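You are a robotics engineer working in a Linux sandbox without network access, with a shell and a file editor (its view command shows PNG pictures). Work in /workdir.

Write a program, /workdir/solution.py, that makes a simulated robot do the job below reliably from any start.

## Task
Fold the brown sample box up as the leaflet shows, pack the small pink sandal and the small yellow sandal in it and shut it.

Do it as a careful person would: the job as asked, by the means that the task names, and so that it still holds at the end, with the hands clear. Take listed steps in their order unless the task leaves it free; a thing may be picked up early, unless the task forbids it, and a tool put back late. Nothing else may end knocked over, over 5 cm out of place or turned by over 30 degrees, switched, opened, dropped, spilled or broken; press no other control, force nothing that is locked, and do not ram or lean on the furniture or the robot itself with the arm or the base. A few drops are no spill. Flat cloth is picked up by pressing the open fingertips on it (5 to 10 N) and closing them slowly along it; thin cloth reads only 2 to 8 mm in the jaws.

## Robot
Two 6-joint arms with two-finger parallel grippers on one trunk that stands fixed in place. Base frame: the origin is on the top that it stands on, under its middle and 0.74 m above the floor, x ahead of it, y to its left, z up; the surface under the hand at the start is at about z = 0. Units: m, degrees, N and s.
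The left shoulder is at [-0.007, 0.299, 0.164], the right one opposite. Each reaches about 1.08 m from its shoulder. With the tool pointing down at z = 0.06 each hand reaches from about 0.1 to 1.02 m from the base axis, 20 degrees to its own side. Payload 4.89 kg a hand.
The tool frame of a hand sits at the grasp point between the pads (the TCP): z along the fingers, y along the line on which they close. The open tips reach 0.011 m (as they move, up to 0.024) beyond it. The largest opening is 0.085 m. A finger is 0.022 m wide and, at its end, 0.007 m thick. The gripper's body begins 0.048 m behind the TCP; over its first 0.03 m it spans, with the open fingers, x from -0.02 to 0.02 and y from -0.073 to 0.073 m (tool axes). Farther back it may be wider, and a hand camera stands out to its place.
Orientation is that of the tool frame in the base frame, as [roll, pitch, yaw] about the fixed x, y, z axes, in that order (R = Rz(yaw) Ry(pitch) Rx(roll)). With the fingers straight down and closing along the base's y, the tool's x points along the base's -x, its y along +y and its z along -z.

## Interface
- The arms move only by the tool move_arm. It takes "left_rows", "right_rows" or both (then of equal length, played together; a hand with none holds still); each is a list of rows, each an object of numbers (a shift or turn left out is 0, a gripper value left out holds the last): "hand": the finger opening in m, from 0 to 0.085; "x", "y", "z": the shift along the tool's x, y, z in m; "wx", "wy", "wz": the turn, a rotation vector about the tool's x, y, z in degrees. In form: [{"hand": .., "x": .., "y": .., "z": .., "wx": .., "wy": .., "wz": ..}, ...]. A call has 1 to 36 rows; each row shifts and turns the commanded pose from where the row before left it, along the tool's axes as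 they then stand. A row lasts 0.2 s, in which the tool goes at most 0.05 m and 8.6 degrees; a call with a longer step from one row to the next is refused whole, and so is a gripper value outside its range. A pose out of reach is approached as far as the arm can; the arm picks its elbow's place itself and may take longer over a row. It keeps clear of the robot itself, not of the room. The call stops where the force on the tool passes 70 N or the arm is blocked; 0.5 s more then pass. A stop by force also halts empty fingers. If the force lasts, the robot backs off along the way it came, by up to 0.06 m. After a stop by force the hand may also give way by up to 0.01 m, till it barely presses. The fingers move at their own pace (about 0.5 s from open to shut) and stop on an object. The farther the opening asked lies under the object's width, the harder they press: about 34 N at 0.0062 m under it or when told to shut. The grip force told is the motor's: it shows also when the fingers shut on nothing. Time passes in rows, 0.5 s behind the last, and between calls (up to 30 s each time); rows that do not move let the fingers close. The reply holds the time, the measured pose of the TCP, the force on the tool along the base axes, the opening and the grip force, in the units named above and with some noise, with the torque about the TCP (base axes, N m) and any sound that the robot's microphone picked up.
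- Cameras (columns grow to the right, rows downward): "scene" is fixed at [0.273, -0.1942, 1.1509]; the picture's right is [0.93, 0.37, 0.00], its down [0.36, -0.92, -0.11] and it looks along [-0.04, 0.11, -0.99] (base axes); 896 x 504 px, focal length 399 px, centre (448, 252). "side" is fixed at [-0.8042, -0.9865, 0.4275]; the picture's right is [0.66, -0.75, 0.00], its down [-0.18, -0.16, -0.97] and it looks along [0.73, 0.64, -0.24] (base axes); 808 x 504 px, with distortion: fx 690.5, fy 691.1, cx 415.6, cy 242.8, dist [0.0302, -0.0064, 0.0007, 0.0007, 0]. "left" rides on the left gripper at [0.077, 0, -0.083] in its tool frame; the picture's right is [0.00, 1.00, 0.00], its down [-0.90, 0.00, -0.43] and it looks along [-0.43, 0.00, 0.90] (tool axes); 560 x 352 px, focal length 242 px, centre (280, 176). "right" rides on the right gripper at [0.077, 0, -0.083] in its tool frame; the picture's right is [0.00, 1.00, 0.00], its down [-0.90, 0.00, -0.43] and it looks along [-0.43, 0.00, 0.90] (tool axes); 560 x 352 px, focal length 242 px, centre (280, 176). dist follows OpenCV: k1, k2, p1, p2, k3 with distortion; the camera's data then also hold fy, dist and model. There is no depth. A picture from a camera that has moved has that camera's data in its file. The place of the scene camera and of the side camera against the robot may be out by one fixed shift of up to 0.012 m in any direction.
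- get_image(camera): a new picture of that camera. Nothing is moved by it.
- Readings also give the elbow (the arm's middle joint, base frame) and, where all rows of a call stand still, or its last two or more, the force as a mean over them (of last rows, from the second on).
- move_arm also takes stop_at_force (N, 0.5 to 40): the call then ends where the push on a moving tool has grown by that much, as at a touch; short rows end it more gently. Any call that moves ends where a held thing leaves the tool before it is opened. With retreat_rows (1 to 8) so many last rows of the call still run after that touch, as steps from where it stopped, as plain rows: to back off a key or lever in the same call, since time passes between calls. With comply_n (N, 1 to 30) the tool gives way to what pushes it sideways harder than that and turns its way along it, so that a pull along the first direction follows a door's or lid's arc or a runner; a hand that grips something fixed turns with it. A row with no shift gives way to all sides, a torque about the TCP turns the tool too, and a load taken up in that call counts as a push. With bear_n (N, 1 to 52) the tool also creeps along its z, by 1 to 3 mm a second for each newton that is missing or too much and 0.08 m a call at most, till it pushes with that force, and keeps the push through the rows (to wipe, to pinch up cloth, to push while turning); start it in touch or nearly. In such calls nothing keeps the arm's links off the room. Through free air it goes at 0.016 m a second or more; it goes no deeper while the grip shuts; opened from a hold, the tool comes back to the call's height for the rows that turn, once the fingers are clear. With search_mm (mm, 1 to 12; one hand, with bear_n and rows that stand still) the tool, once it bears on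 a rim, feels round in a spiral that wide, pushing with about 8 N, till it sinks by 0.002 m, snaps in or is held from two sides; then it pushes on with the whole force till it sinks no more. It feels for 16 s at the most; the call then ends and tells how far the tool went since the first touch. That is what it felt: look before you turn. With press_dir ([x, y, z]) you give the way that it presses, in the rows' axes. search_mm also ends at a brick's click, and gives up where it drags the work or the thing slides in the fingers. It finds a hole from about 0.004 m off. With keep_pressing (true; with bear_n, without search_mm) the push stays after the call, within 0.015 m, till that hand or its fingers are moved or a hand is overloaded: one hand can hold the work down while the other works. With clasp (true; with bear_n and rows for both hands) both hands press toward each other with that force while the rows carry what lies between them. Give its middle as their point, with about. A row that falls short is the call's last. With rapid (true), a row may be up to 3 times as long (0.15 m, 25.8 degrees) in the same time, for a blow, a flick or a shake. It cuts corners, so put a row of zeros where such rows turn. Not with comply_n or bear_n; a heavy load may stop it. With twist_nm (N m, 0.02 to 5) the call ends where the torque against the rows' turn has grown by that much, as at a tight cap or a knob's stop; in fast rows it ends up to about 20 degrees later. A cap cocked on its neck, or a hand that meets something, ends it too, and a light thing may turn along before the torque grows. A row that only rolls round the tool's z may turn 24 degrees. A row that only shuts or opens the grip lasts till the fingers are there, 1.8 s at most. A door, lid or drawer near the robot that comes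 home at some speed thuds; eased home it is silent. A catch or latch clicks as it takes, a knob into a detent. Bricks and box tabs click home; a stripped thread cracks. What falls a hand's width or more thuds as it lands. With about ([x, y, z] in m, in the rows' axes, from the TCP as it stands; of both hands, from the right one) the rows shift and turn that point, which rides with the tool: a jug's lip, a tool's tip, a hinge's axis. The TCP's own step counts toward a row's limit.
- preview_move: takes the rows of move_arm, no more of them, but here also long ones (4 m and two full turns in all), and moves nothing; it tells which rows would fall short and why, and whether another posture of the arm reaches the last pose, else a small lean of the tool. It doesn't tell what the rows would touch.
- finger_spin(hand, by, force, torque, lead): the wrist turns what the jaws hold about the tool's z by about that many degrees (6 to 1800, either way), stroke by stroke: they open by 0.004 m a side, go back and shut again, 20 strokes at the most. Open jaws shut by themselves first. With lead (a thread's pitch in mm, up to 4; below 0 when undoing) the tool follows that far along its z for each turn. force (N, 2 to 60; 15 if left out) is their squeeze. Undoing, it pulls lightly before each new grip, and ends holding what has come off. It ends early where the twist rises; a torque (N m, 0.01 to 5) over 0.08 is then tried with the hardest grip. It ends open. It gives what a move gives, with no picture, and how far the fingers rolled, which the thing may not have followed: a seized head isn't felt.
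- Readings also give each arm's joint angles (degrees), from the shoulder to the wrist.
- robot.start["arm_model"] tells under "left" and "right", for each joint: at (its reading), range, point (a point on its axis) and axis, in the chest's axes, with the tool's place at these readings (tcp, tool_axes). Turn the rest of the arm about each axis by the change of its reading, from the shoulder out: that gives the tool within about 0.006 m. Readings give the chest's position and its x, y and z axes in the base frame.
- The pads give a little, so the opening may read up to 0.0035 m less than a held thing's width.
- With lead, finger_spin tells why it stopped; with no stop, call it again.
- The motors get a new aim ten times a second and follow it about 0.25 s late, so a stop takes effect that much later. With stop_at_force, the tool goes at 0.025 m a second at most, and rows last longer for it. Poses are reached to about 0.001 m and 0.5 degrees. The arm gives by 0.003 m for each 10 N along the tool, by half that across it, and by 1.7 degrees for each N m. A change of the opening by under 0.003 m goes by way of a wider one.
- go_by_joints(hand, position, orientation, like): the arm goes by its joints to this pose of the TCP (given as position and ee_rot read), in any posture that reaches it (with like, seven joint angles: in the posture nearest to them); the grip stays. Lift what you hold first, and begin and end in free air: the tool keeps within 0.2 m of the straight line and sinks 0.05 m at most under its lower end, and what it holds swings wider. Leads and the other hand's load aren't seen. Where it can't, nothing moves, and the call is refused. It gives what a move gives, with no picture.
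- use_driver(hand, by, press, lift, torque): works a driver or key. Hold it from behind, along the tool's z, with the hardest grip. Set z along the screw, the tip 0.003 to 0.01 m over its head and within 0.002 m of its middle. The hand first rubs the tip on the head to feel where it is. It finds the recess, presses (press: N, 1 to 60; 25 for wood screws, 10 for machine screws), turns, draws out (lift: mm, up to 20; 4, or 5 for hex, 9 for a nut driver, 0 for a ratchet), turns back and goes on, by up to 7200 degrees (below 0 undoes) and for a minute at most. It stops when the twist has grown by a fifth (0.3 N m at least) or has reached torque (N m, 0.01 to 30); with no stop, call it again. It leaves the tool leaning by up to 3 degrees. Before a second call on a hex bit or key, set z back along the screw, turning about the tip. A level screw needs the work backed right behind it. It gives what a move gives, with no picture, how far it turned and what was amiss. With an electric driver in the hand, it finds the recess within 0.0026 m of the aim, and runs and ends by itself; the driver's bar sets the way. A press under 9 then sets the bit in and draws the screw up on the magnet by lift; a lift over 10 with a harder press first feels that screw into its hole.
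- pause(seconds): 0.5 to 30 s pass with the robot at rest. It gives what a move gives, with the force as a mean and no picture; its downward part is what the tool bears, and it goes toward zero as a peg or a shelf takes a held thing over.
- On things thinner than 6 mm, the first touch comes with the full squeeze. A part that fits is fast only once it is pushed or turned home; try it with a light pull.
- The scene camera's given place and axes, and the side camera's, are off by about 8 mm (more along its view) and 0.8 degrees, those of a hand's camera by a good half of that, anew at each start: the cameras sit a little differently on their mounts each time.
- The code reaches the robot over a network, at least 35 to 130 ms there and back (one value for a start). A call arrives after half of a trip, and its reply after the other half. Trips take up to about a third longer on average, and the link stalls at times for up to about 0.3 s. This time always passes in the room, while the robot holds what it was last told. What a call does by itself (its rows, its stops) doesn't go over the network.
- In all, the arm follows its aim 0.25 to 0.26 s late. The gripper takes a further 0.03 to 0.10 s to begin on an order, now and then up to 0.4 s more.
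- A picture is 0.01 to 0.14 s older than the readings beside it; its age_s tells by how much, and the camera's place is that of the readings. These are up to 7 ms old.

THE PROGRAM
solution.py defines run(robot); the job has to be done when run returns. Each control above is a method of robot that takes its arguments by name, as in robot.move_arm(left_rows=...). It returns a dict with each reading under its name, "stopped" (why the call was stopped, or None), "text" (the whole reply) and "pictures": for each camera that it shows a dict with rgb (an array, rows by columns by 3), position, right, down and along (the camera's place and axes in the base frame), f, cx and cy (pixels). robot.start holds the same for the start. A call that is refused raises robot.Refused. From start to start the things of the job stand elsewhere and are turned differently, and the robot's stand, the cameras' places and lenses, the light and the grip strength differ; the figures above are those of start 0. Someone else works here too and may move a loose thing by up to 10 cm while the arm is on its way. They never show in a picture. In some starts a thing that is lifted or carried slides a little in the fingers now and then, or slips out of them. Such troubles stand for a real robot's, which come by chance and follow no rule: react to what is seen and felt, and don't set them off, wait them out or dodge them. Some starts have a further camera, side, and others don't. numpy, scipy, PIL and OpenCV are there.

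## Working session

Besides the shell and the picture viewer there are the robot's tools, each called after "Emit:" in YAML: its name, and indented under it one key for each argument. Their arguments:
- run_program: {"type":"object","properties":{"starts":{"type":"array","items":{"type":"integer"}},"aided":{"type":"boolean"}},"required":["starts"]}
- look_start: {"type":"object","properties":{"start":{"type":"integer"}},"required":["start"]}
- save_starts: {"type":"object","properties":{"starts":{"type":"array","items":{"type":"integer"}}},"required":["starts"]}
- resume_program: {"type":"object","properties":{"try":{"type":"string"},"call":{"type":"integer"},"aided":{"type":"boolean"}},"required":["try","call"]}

Start 0 reads:
time: 0.0
left_position: [0.5609, -0.011, 0.3214]
left_ee_rot: [180.0, 0.0, -180.0]
left_contact_force: [0.4, 0.7, 0.1]
left_moment: [0.01, 0.03, -0.01]
left_gripper_width: 0.0852
left_gripper_force: 0.0
left_joint angles: [29.0, 21.4, 0.0, 68.0, 89.4, 90.0, 29.1]
left_elbow: [0.1913, 0.3394, 0.561]
right_position: [0.5606, -0.5218, 0.2374]
right_ee_rot: [-180.0, 0.0, 180.0]
right_contact_force: [0.7, -0.5, 0.4]
right_moment: [-0.01, -0.03, 0.02]
right_gripper_width: 0.0851
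right_gripper_force: 0.1
right_joint angles: [-26.7, 2.2, 0.0, 104.0, 106.2, 90.0, -26.7]
right_elbow: [0.0797, -0.4204, 0.5907]
chest position: [-0.0002, 0.0001, 0.164]
chest axes: [[1.0, 0.0004, 0.0], [-0.0004, 1.0, 0.0], [0.0, 0.0, 1.0]]
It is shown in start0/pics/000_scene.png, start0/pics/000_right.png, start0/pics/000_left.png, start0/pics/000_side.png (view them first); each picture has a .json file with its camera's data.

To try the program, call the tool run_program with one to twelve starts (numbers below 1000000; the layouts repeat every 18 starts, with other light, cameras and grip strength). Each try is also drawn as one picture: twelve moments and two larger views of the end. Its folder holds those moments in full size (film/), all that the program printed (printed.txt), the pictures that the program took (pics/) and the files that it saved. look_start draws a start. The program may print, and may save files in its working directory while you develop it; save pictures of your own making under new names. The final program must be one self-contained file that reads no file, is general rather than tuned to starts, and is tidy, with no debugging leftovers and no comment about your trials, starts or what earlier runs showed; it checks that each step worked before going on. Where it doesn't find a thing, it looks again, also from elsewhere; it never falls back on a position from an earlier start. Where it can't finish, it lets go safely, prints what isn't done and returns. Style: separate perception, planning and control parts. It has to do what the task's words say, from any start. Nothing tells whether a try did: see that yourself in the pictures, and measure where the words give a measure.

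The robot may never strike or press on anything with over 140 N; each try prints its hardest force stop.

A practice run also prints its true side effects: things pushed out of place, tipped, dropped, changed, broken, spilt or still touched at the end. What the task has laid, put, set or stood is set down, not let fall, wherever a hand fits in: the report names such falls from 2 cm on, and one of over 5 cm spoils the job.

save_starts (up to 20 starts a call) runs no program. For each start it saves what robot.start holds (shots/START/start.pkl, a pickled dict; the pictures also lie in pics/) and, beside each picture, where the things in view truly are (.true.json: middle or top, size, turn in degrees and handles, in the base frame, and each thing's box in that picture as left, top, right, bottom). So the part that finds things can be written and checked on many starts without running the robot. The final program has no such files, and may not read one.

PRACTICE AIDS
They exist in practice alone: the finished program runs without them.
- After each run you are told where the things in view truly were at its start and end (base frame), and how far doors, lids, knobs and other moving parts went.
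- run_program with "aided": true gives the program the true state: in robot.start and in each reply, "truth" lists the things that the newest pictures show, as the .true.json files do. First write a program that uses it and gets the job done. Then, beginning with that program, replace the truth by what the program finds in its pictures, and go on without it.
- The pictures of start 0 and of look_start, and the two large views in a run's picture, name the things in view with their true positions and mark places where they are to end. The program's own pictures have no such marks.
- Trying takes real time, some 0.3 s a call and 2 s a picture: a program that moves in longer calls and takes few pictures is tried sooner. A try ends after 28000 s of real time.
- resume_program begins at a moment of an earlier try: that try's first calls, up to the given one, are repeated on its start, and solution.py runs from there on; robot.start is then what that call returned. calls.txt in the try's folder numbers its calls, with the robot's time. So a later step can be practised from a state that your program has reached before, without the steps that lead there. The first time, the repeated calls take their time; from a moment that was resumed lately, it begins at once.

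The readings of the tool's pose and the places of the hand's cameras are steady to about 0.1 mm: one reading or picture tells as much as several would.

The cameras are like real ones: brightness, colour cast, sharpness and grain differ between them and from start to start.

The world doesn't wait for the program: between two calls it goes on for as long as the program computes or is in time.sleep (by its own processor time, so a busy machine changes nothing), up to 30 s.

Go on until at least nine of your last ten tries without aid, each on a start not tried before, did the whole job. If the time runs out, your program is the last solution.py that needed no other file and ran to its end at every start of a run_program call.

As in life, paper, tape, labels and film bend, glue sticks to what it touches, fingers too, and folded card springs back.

```bash
cd /workdir; ls -laR . | head -50; cat start0/pics/*.json; nproc; free -g; python3 -V
```

```text
.:
total 16
drwxr-xr-x  4 agent agent 4096 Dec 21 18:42 .
drwxr-xr-x 22 root  root  4096 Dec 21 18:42 ..
drwxr-xr-x  2 agent agent 4096 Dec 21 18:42 pics
drwxr-xr-x  3 agent agent 4096 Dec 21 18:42 start0

./pics:
total 8
drwxr-xr-x 2 agent agent 4096 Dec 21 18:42 .
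drwxr-xr-x 4 agent agent 4096 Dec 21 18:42 ..

./start0:
total 12
drwxr-xr-x 3 agent agent 4096 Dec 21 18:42 .
drwxr-xr-x 4 agent agent 4096 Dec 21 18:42 ..
drwxr-xr-x 2 agent agent 4096 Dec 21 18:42 pics

./start0/pics:
total 1628
drwxr-xr-x 2 agent agent   4096 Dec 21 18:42 .
drwxr-xr-x 3 agent agent   4096 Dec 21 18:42 ..
-rw-r--r-- 1 agent agent    197 Jan  1  1970 000_left.json
-rw-r--r-- 1 agent agent 240851 Jan  1  1970 000_left.png
-rw-r--r-- 1 agent agent    197 Jan  1  1970 000_right.json
-rw-r--r-- 1 agent agent 245815 Jan  1  1970 000_right.png
-rw-r--r-- 1 agent agent    195 Jan  1  1970 000_scene.json
-rw-r--r-- 1 agent agent 619095 Jan  1  1970 000_scene.png
-rw-r--r-- 1 agent agent    276 Jan  1  1970 000_side.json
-rw-r--r-- 1 agent agent 525126 Jan  1  1970 000_side.png
{"position": [0.484, -0.0111, 0.4048], "right": [-0.0014, 1.0, -0.0008], "down": [0.9027, 0.0015, 0.4302], "along": [0.4302, -0.0001, -0.9027], "f": 242.0, "cx": 280.0, "cy": 176.0, "age_s": 0.039}{"position": [0.4834, -0.5224, 0.3211], "right": [-0.0013, 1.0, -0.0008], "down": [0.9025, 0.0015, 0.4307], "along": [0.4307, -0.0002, -0.9025], "f": 242.0, "cx": 280.0, "cy": 176.0, "age_s": 0.04}{"position": [0.273, -0.1942, 1.1509], "right": [0.9309, 0.3654, 0.0], "down": [0.363, -0.9248, -0.1139], "along": [-0.0416, 0.106, -0.9935], "f": 398.8, "cx": 448.0, "cy": 252.0, "age_s": 0.061}{"position": [-0.8042, -0.9865, 0.4275], "right": [0.6595, -0.7517, 0.0], "down": [-0.1793, -0.1573, -0.9711], "along": [0.73, 0.6405, -0.2385], "f": 690.5, "cx": 415.6, "cy": 242.8, "fy": 691.1, "dist": [0.0302, -0.0064, 0.0007, 0.0007, 0], "model": "radial", "age_s": 0.057}2
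               total        used        free      shared  buff/cache   available
Mem:               3           0           3           0           0           3
Swap:              0           0           0
Python 3.13.15
```

View /workdir/start0/pics/000_scene.png

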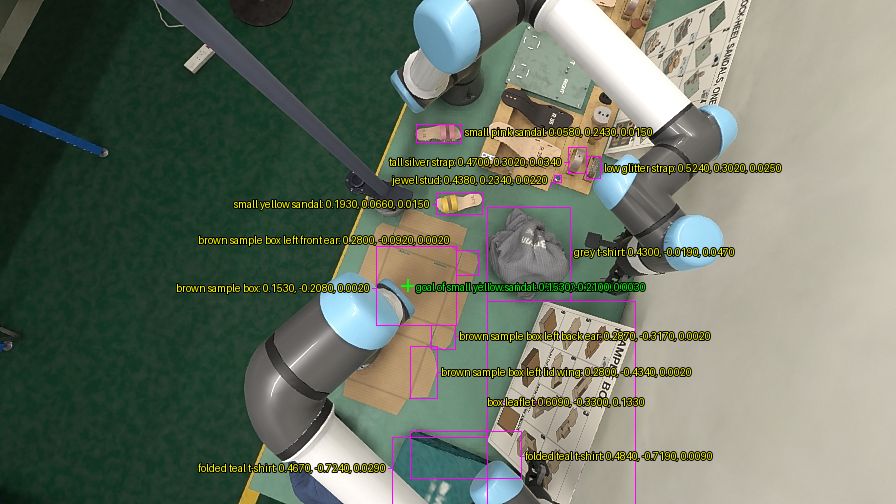

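View /workdir/start0/pics/000_right.png

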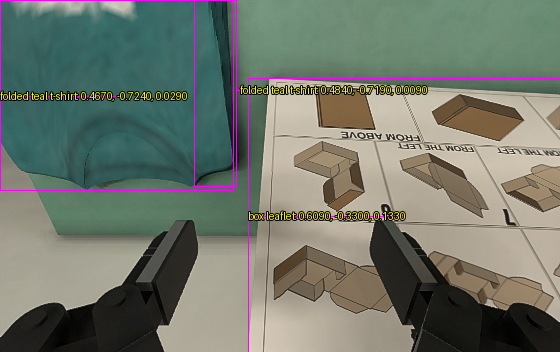

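View /workdir/start0/pics/000_left.png

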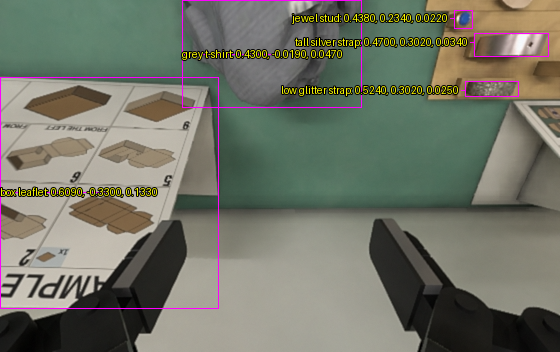

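View /workdir/start0/pics/000_side.png

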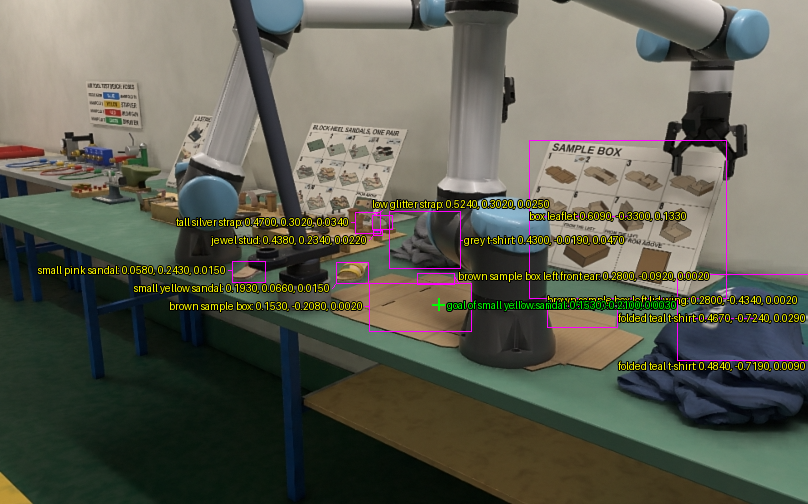

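Emit:
save_starts:
  starts: [0,1,2,3,4,5,6,7,8,9,10,11,12,13,14,15,16,17]

```text
shots/0: start.pkl, pics/000_scene.true.json, pics/000_right.true.json, pics/000_left.true.json, pics/000_side.true.json
shots/1: start.pkl, pics/000_scene.true.json, pics/000_right.true.json, pics/000_left.true.json, pics/000_side.true.json
shots/2: start.pkl, pics/000_scene.true.json, pics/000_right.true.json, pics/000_left.true.json, pics/000_side.true.json
shots/3: start.pkl, pics/000_scene.true.json, pics/000_right.true.json, pics/000_left.true.json, pics/000_side.true.json
shots/4: start.pkl, pics/000_scene.true.json, pics/000_right.true.json, pics/000_left.true.json, pics/000_side.true.json
shots/5: start.pkl, pics/000_scene.true.json, pics/000_right.true.json, pics/000_left.true.json, pics/000_side.true.json
shots/6: start.pkl, pics/000_scene.true.json, pics/000_right.true.json, pics/000_left.true.json, pics/000_side.true.json
shots/7: start.pkl, pics/000_scene.true.json, pics/000_right.true.json, pics/000_left.true.json, pics/000_side.true.json
shots/8: start.pkl, pics/000_scene.true.json, pics/000_right.true.json, pics/000_left.true.json, pics/000_side.true.json
shots/9: start.pkl, pics/000_scene.true.json, pics/000_right.true.json, pics/000_left.true.json, pics/000_side.true.json
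shots/10: start.pkl, pics/000_scene.true.json, pics/000_right.true.json, pics/000_left.true.json, pics/000_side.true.json
shots/11: start.pkl, pics/000_scene.true.json, pics/000_right.true.json, pics/000_left.true.json, pics/000_side.true.json
shots/12: start.pkl, pics/000_scene.true.json, pics/000_right.true.json, pics/000_left.true.json, pics/000_side.true.json
shots/13: start.pkl, pics/000_scene.true.json, pics/000_right.true.json, pics/000_left.true.json, pics/000_side.true.json
shots/14: start.pkl, pics/000_scene.true.json, pics/000_right.true.json, pics/000_left.true.json, pics/000_side.true.json
shots/15: start.pkl, pics/000_scene.true.json, pics/000_right.true.json, pics/000_left.true.json, pics/000_side.true.json
shots/16: start.pkl, pics/000_scene.true.json, pics/000_right.true.json, pics/000_left.true.json, pics/000_side.true.json
shots/17: start.pkl, pics/000_scene.true.json, pics/000_right.true.json, pics/000_left.true.json, pics/000_side.true.json
```

```bash
cd /workdir; ls -R shots/0; cat shots/0/pics/000_scene.true.json; echo; python3 -c "
import pickle,pprint
d=pickle.load(open('shots/0/start.pkl','rb'))
for k,v in d.items():
    if k=='pictures':
        for c,p in v.items(): print(c,{a:(b if a!='rgb' else b.shape) for a,b in p.items()})
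    else: print(k,':',end=' '); pprint.pprint(v,width=200)
"; pip list 2>/dev/null
```

```text
shots/0:
pics
start.pkl

shots/0/pics:
000_left.json
000_left.png
000_left.true.json
000_right.json
000_right.png
000_right.true.json
000_scene.json
000_scene.png
000_scene.true.json
000_side.json
000_side.png
000_side.true.json
{"time_s": 0.0, "things": [{"name": "brown sample box", "centre": [0.153, -0.208, 0.002], "size": [0.203, 0.173, 0.003], "yaw": -178.0, "tilt": 0, "foot_top_z": [0.0, 0.003], "box": [376, 246, 456, 325]}, {"name": "small pink sandal", "centre": [0.058, 0.243, 0.015], "size": [0.136, 0.053, 0.03], "yaw": 25.0, "tilt": 0, "foot_top_z": [0.0, 0.03], "box": [416, 124, 461, 142]}, {"name": "brown sample box inside", "top": [0.153, -0.21, 0.003], "size": [0.176, 0.136], "yaw": -178.0}, {"name": "small yellow sandal", "centre": [0.193, 0.066, 0.015], "size": [0.136, 0.053, 0.03], "yaw": -149.0, "tilt": 0, "foot_top_z": [0.0, 0.03], "box": [436, 193, 482, 214]}, {"name": "box leaflet", "centre": [0.609, -0.33, 0.133], "size": [0.42, 0.193, 0.265], "yaw": -93.0, "tilt": 0, "foot_top_z": [0.0, 0.265], "box": [487, 301, 635, 504]}, {"name": "grey t-shirt", "centre": [0.43, -0.019, 0.047], "corners": [[0.31, -0.011, 0.013], [0.485, -0.132, 0.001], [0.541, 0.015, 0.002], [0.35, 0.108, 0.018]], "top_z": 0.145, "box": [487, 207, 570, 301]}, {"name": "folded teal t-shirt", "centre": [0.467, -0.724, 0.029], "size": [0.286, 0.372, 0.02], "yaw": -89.0, "tilt": 0, "foot_top_z": [0.02, 0.039], "box": [392, 437, 487, 504]}, {"name": "folded teal t-shirt", "centre": [0.484, -0.719, 0.009], "size": [0.286, 0.372, 0.02], "yaw": -91.0, "tilt": 0, "foot_top_z": [-0.004, 0.022], "box": [410, 431, 521, 478]}, {"name": "brown sample box left lid wing", "centre": [0.28, -0.434, 0.002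], "handles": [[0.3, -0.448, 0.002]], "moves": "turns", "axis": [0.03, -1.0, 0.0], "pivot": [0.257, -0.432, 0.002], "now": 0.0, "shut_open": [90.0, 0.0], "box": [410, 346, 437, 398]}, {"name": "jewel stud", "centre": [0.438, 0.234, 0.022], "size": [0.02, 0.02, 0.016], "yaw": 0.0, "tilt": 0, "foot_top_z": [0.014, 0.03], "box": [554, 175, 561, 182]}, {"name": "brown sample box left back ear", "centre": [0.287, -0.317, 0.002], "handles": [[0.277, -0.34, 0.002]], "moves": "turns", "axis": [-1.0, -0.03, 0.0], "pivot": [0.287, -0.287, 0.002], "now": 0.0, "shut_open": [90.0, 0.0], "box": [431, 325, 455, 349]}, {"name": "low glitter strap", "centre": [0.524, 0.302, 0.025], "size": [0.018, 0.062, 0.038], "yaw": 0.0, "tilt": 0, "foot_top_z": [0.006, 0.044], "box": [586, 156, 600, 178]}, {"name": "tall silver strap", "centre": [0.47, 0.302, 0.034], "size": [0.024, 0.07, 0.055], "yaw": 0.0, "tilt": 0, "foot_top_z": [0.006, 0.061], "box": [568, 147, 586, 173]}, {"name": "brown sample box left front ear", "centre": [0.28, -0.092, 0.002], "handles": [[0.268, -0.069, 0.002]], "moves": "turns", "axis": [1.0, 0.03, 0.0], "pivot": [0.282, -0.121, 0.002], "now": -0.0, "shut_open": [90.0, 0.0], "box": [456, 250, 478, 275]}]}
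stopped : None
text : ('time: 0.0\n'
 'left_position: [0.5609, -0.011, 0.3214]\n'
 'left_ee_rot: [180.0, 0.0, -180.0]\n'
 'left_contact_force: [0.4, 0.7, 0.1]\n'
 'left_moment: [0.01, 0.03, -0.01]\n'
 'left_gripper_width: 0.0852\n'
 'left_gripper_force: 0.0\n'
 'left_joint angles: [29.0, 21.4, 0.0, 68.0, 89.4, 90.0, 29.1]\n'
 'left_elbow: [0.1913, 0.3394, 0.561]\n'
 'right_position: [0.5606, -0.5218, 0.2374]\n'
 'right_ee_rot: [-180.0, 0.0, 180.0]\n'
 'right_contact_force: [0.7, -0.5, 0.4]\n'
 'right_moment: [-0.01, -0.03, 0.02]\n'
 'right_gripper_width: 0.0851\n'
 'right_gripper_force: 0.1\n'
 'right_joint angles: [-26.7, 2.2, 0.0, 104.0, 106.2, 90.0, -26.7]\n'
 'right_elbow: [0.0797, -0.4204, 0.5907]\n'
 'chest position: [-0.0002, 0.0001, 0.164]\n'
 'chest axes: [[1.0, 0.0004, 0.0], [-0.0004, 1.0, 0.0], [0.0, 0.0, 1.0]]')
time : 0.0
left_position : [0.5609, -0.011, 0.3214]
left_ee_rot : [180.0, 0.0, -180.0]
left_contact_force : [0.4, 0.7, 0.1]
left_moment : [0.01, 0.03, -0.01]
left_gripper_width : 0.0852
left_gripper_force : 0.0
left_joint angles : [29.0, 21.4, 0.0, 68.0, 89.4, 90.0, 29.1]
left_elbow : [0.1913, 0.3394, 0.561]
right_position : [0.5606, -0.5218, 0.2374]
right_ee_rot : [-180.0, 0.0, 180.0]
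right_contact_force : [0.7, -0.5, 0.4]
right_moment : [-0.01, -0.03, 0.02]
right_gripper_width : 0.0851
right_gripper_force : 0.1
right_joint angles : [-26.7, 2.2, 0.0, 104.0, 106.2, 90.0, -26.7]
right_elbow : [0.0797, -0.4204, 0.5907]
chest position : [-0.0002, 0.0001, 0.164]
chest axes : [[1.0, 0.0004, 0.0], [-0.0004, 1.0, 0.0], [0.0, 0.0, 1.0]]
scene {'position': array([ 0.273 , -0.1942,  1.1509]), 'right': array([0.9309, 0.3654, 0.    ]), 'down': array([ 0.363 , -0.9248, -0.1139]), 'along': array([-0.0416,  0.106 , -0.9935]), 'f': 398.8, 'cx': 448.0, 'cy': 252.0, 'age_s': 0.061, 'rgb': (504, 896, 3)}
right {'position': array([ 0.4834, -0.5224,  0.3211]), 'right': array([-1.3e-03,  1.0e+00, -8.0e-04]), 'down': array([0.9025, 0.0015, 0.4307]), 'along': array([ 4.307e-01, -2.000e-04, -9.025e-01]), 'f': 242.0, 'cx': 280.0, 'cy': 176.0, 'age_s': 0.04, 'rgb': (352, 560, 3)}
left {'position': array([ 0.484 , -0.0111,  0.4048]), 'right': array([-1.4e-03,  1.0e+00, -8.0e-04]), 'down': array([0.9027, 0.0015, 0.4302]), 'along': array([ 4.302e-01, -1.000e-04, -9.027e-01]), 'f': 242.0, 'cx': 280.0, 'cy': 176.0, 'age_s': 0.039, 'rgb': (352, 560, 3)}
side {'position': array([-0.8042, -0.9865,  0.4275]), 'right': array([ 0.6595, -0.7517,  0.    ]), 'down': array([-0.1793, -0.1573, -0.9711]), 'along': array([ 0.73  ,  0.6405, -0.2385]), 'f': 690.5, 'cx': 415.6, 'cy': 242.8, 'fy': 691.1, 'dist': array([ 0.0302, -0.0064,  0.0007,  0.0007,  0.    ]), 'model': 'radial', 'age_s': 0.057, 'rgb': (504, 808, 3)}
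arm_model : {'left': {'at': [29.03, 21.43, 0.0, 68.0, 89.43, 90.0, 29.05],
          'axis': [[0.0, 0.0, -1.0], [0.4852, 0.8744, 0.0], [0.0, 0.0, 0.0], [0.4852, 0.8744, 0.0], [-0.4852, -0.8744, 0.0], [0.8744, -0.4852, 0.0], [0.0, 0.0001, 1.0]],
          'point': [[0.06, 0.42, 0.0], [-0.007, 0.2993, 0.0], [-0.007, 0.2993, 0.0], [0.1924, 0.3385, 0.3957], [0.5351, 0.1483, 0.3996], [0.4735, 0.0373, 0.3996], [0.5609, -0.0112, 0.2996]],
          'range': [[-170.0, 170.0], [-95.0, 112.0], [0.0, 0.0], [2.0, 164.0], [-66.0, 273.0], [-170.0, 170.0], [-175.0, 175.0]],
          'slides': [False, False, False, False, False, False, False],
          'tcp': [0.5609, -0.0113, 0.1575],
          'tool_axes': [[-1.0, -0.0004, 0.0], [-0.0004, 1.0, -0.0001], [0.0, -0.0001, -1.0]]},
 'right': {'at': [-26.73, 2.17, 0.0, 104.0, 106.19, 89.98, -26.74],
           'axis': [[0.0, 0.0, 1.0], [0.4498, 0.8931, 0.0], [0.0, 0.0, 0.0], [0.4498, 0.8931, 0.0], [-0.4498, -0.8931, 0.0], [-0.8931, 0.4498, -0.0004], [0.0005, 0.0001, -1.0]],
           'point': [[0.06, -0.42, 0.0], [0.1221, -0.2967, 0.0], [0.1221, -0.2967, 0.0], [0.0775, -0.421, 0.4247], [0.4138, -0.5903, 0.3156], [0.4709, -0.4769, 0.3156], [0.5603, -0.5219, 0.2156]],
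           'range': [[-170.0, 170.0], [-95.0, 112.0], [0.0, 0.0], [2.0, 164.0], [-66.0, 273.0], [-170.0, 170.0], [-175.0, 175.0]],
           'slides': [False, False, False, False, False, False, False],
           'tcp': [0.5603, -0.5219, 0.0736],
           'tool_axes': [[-1.0, -0.0002, -0.0005], [-0.0002, 1.0, 0.0001], [0.0005, 0.0001, -1.0]]}}
```

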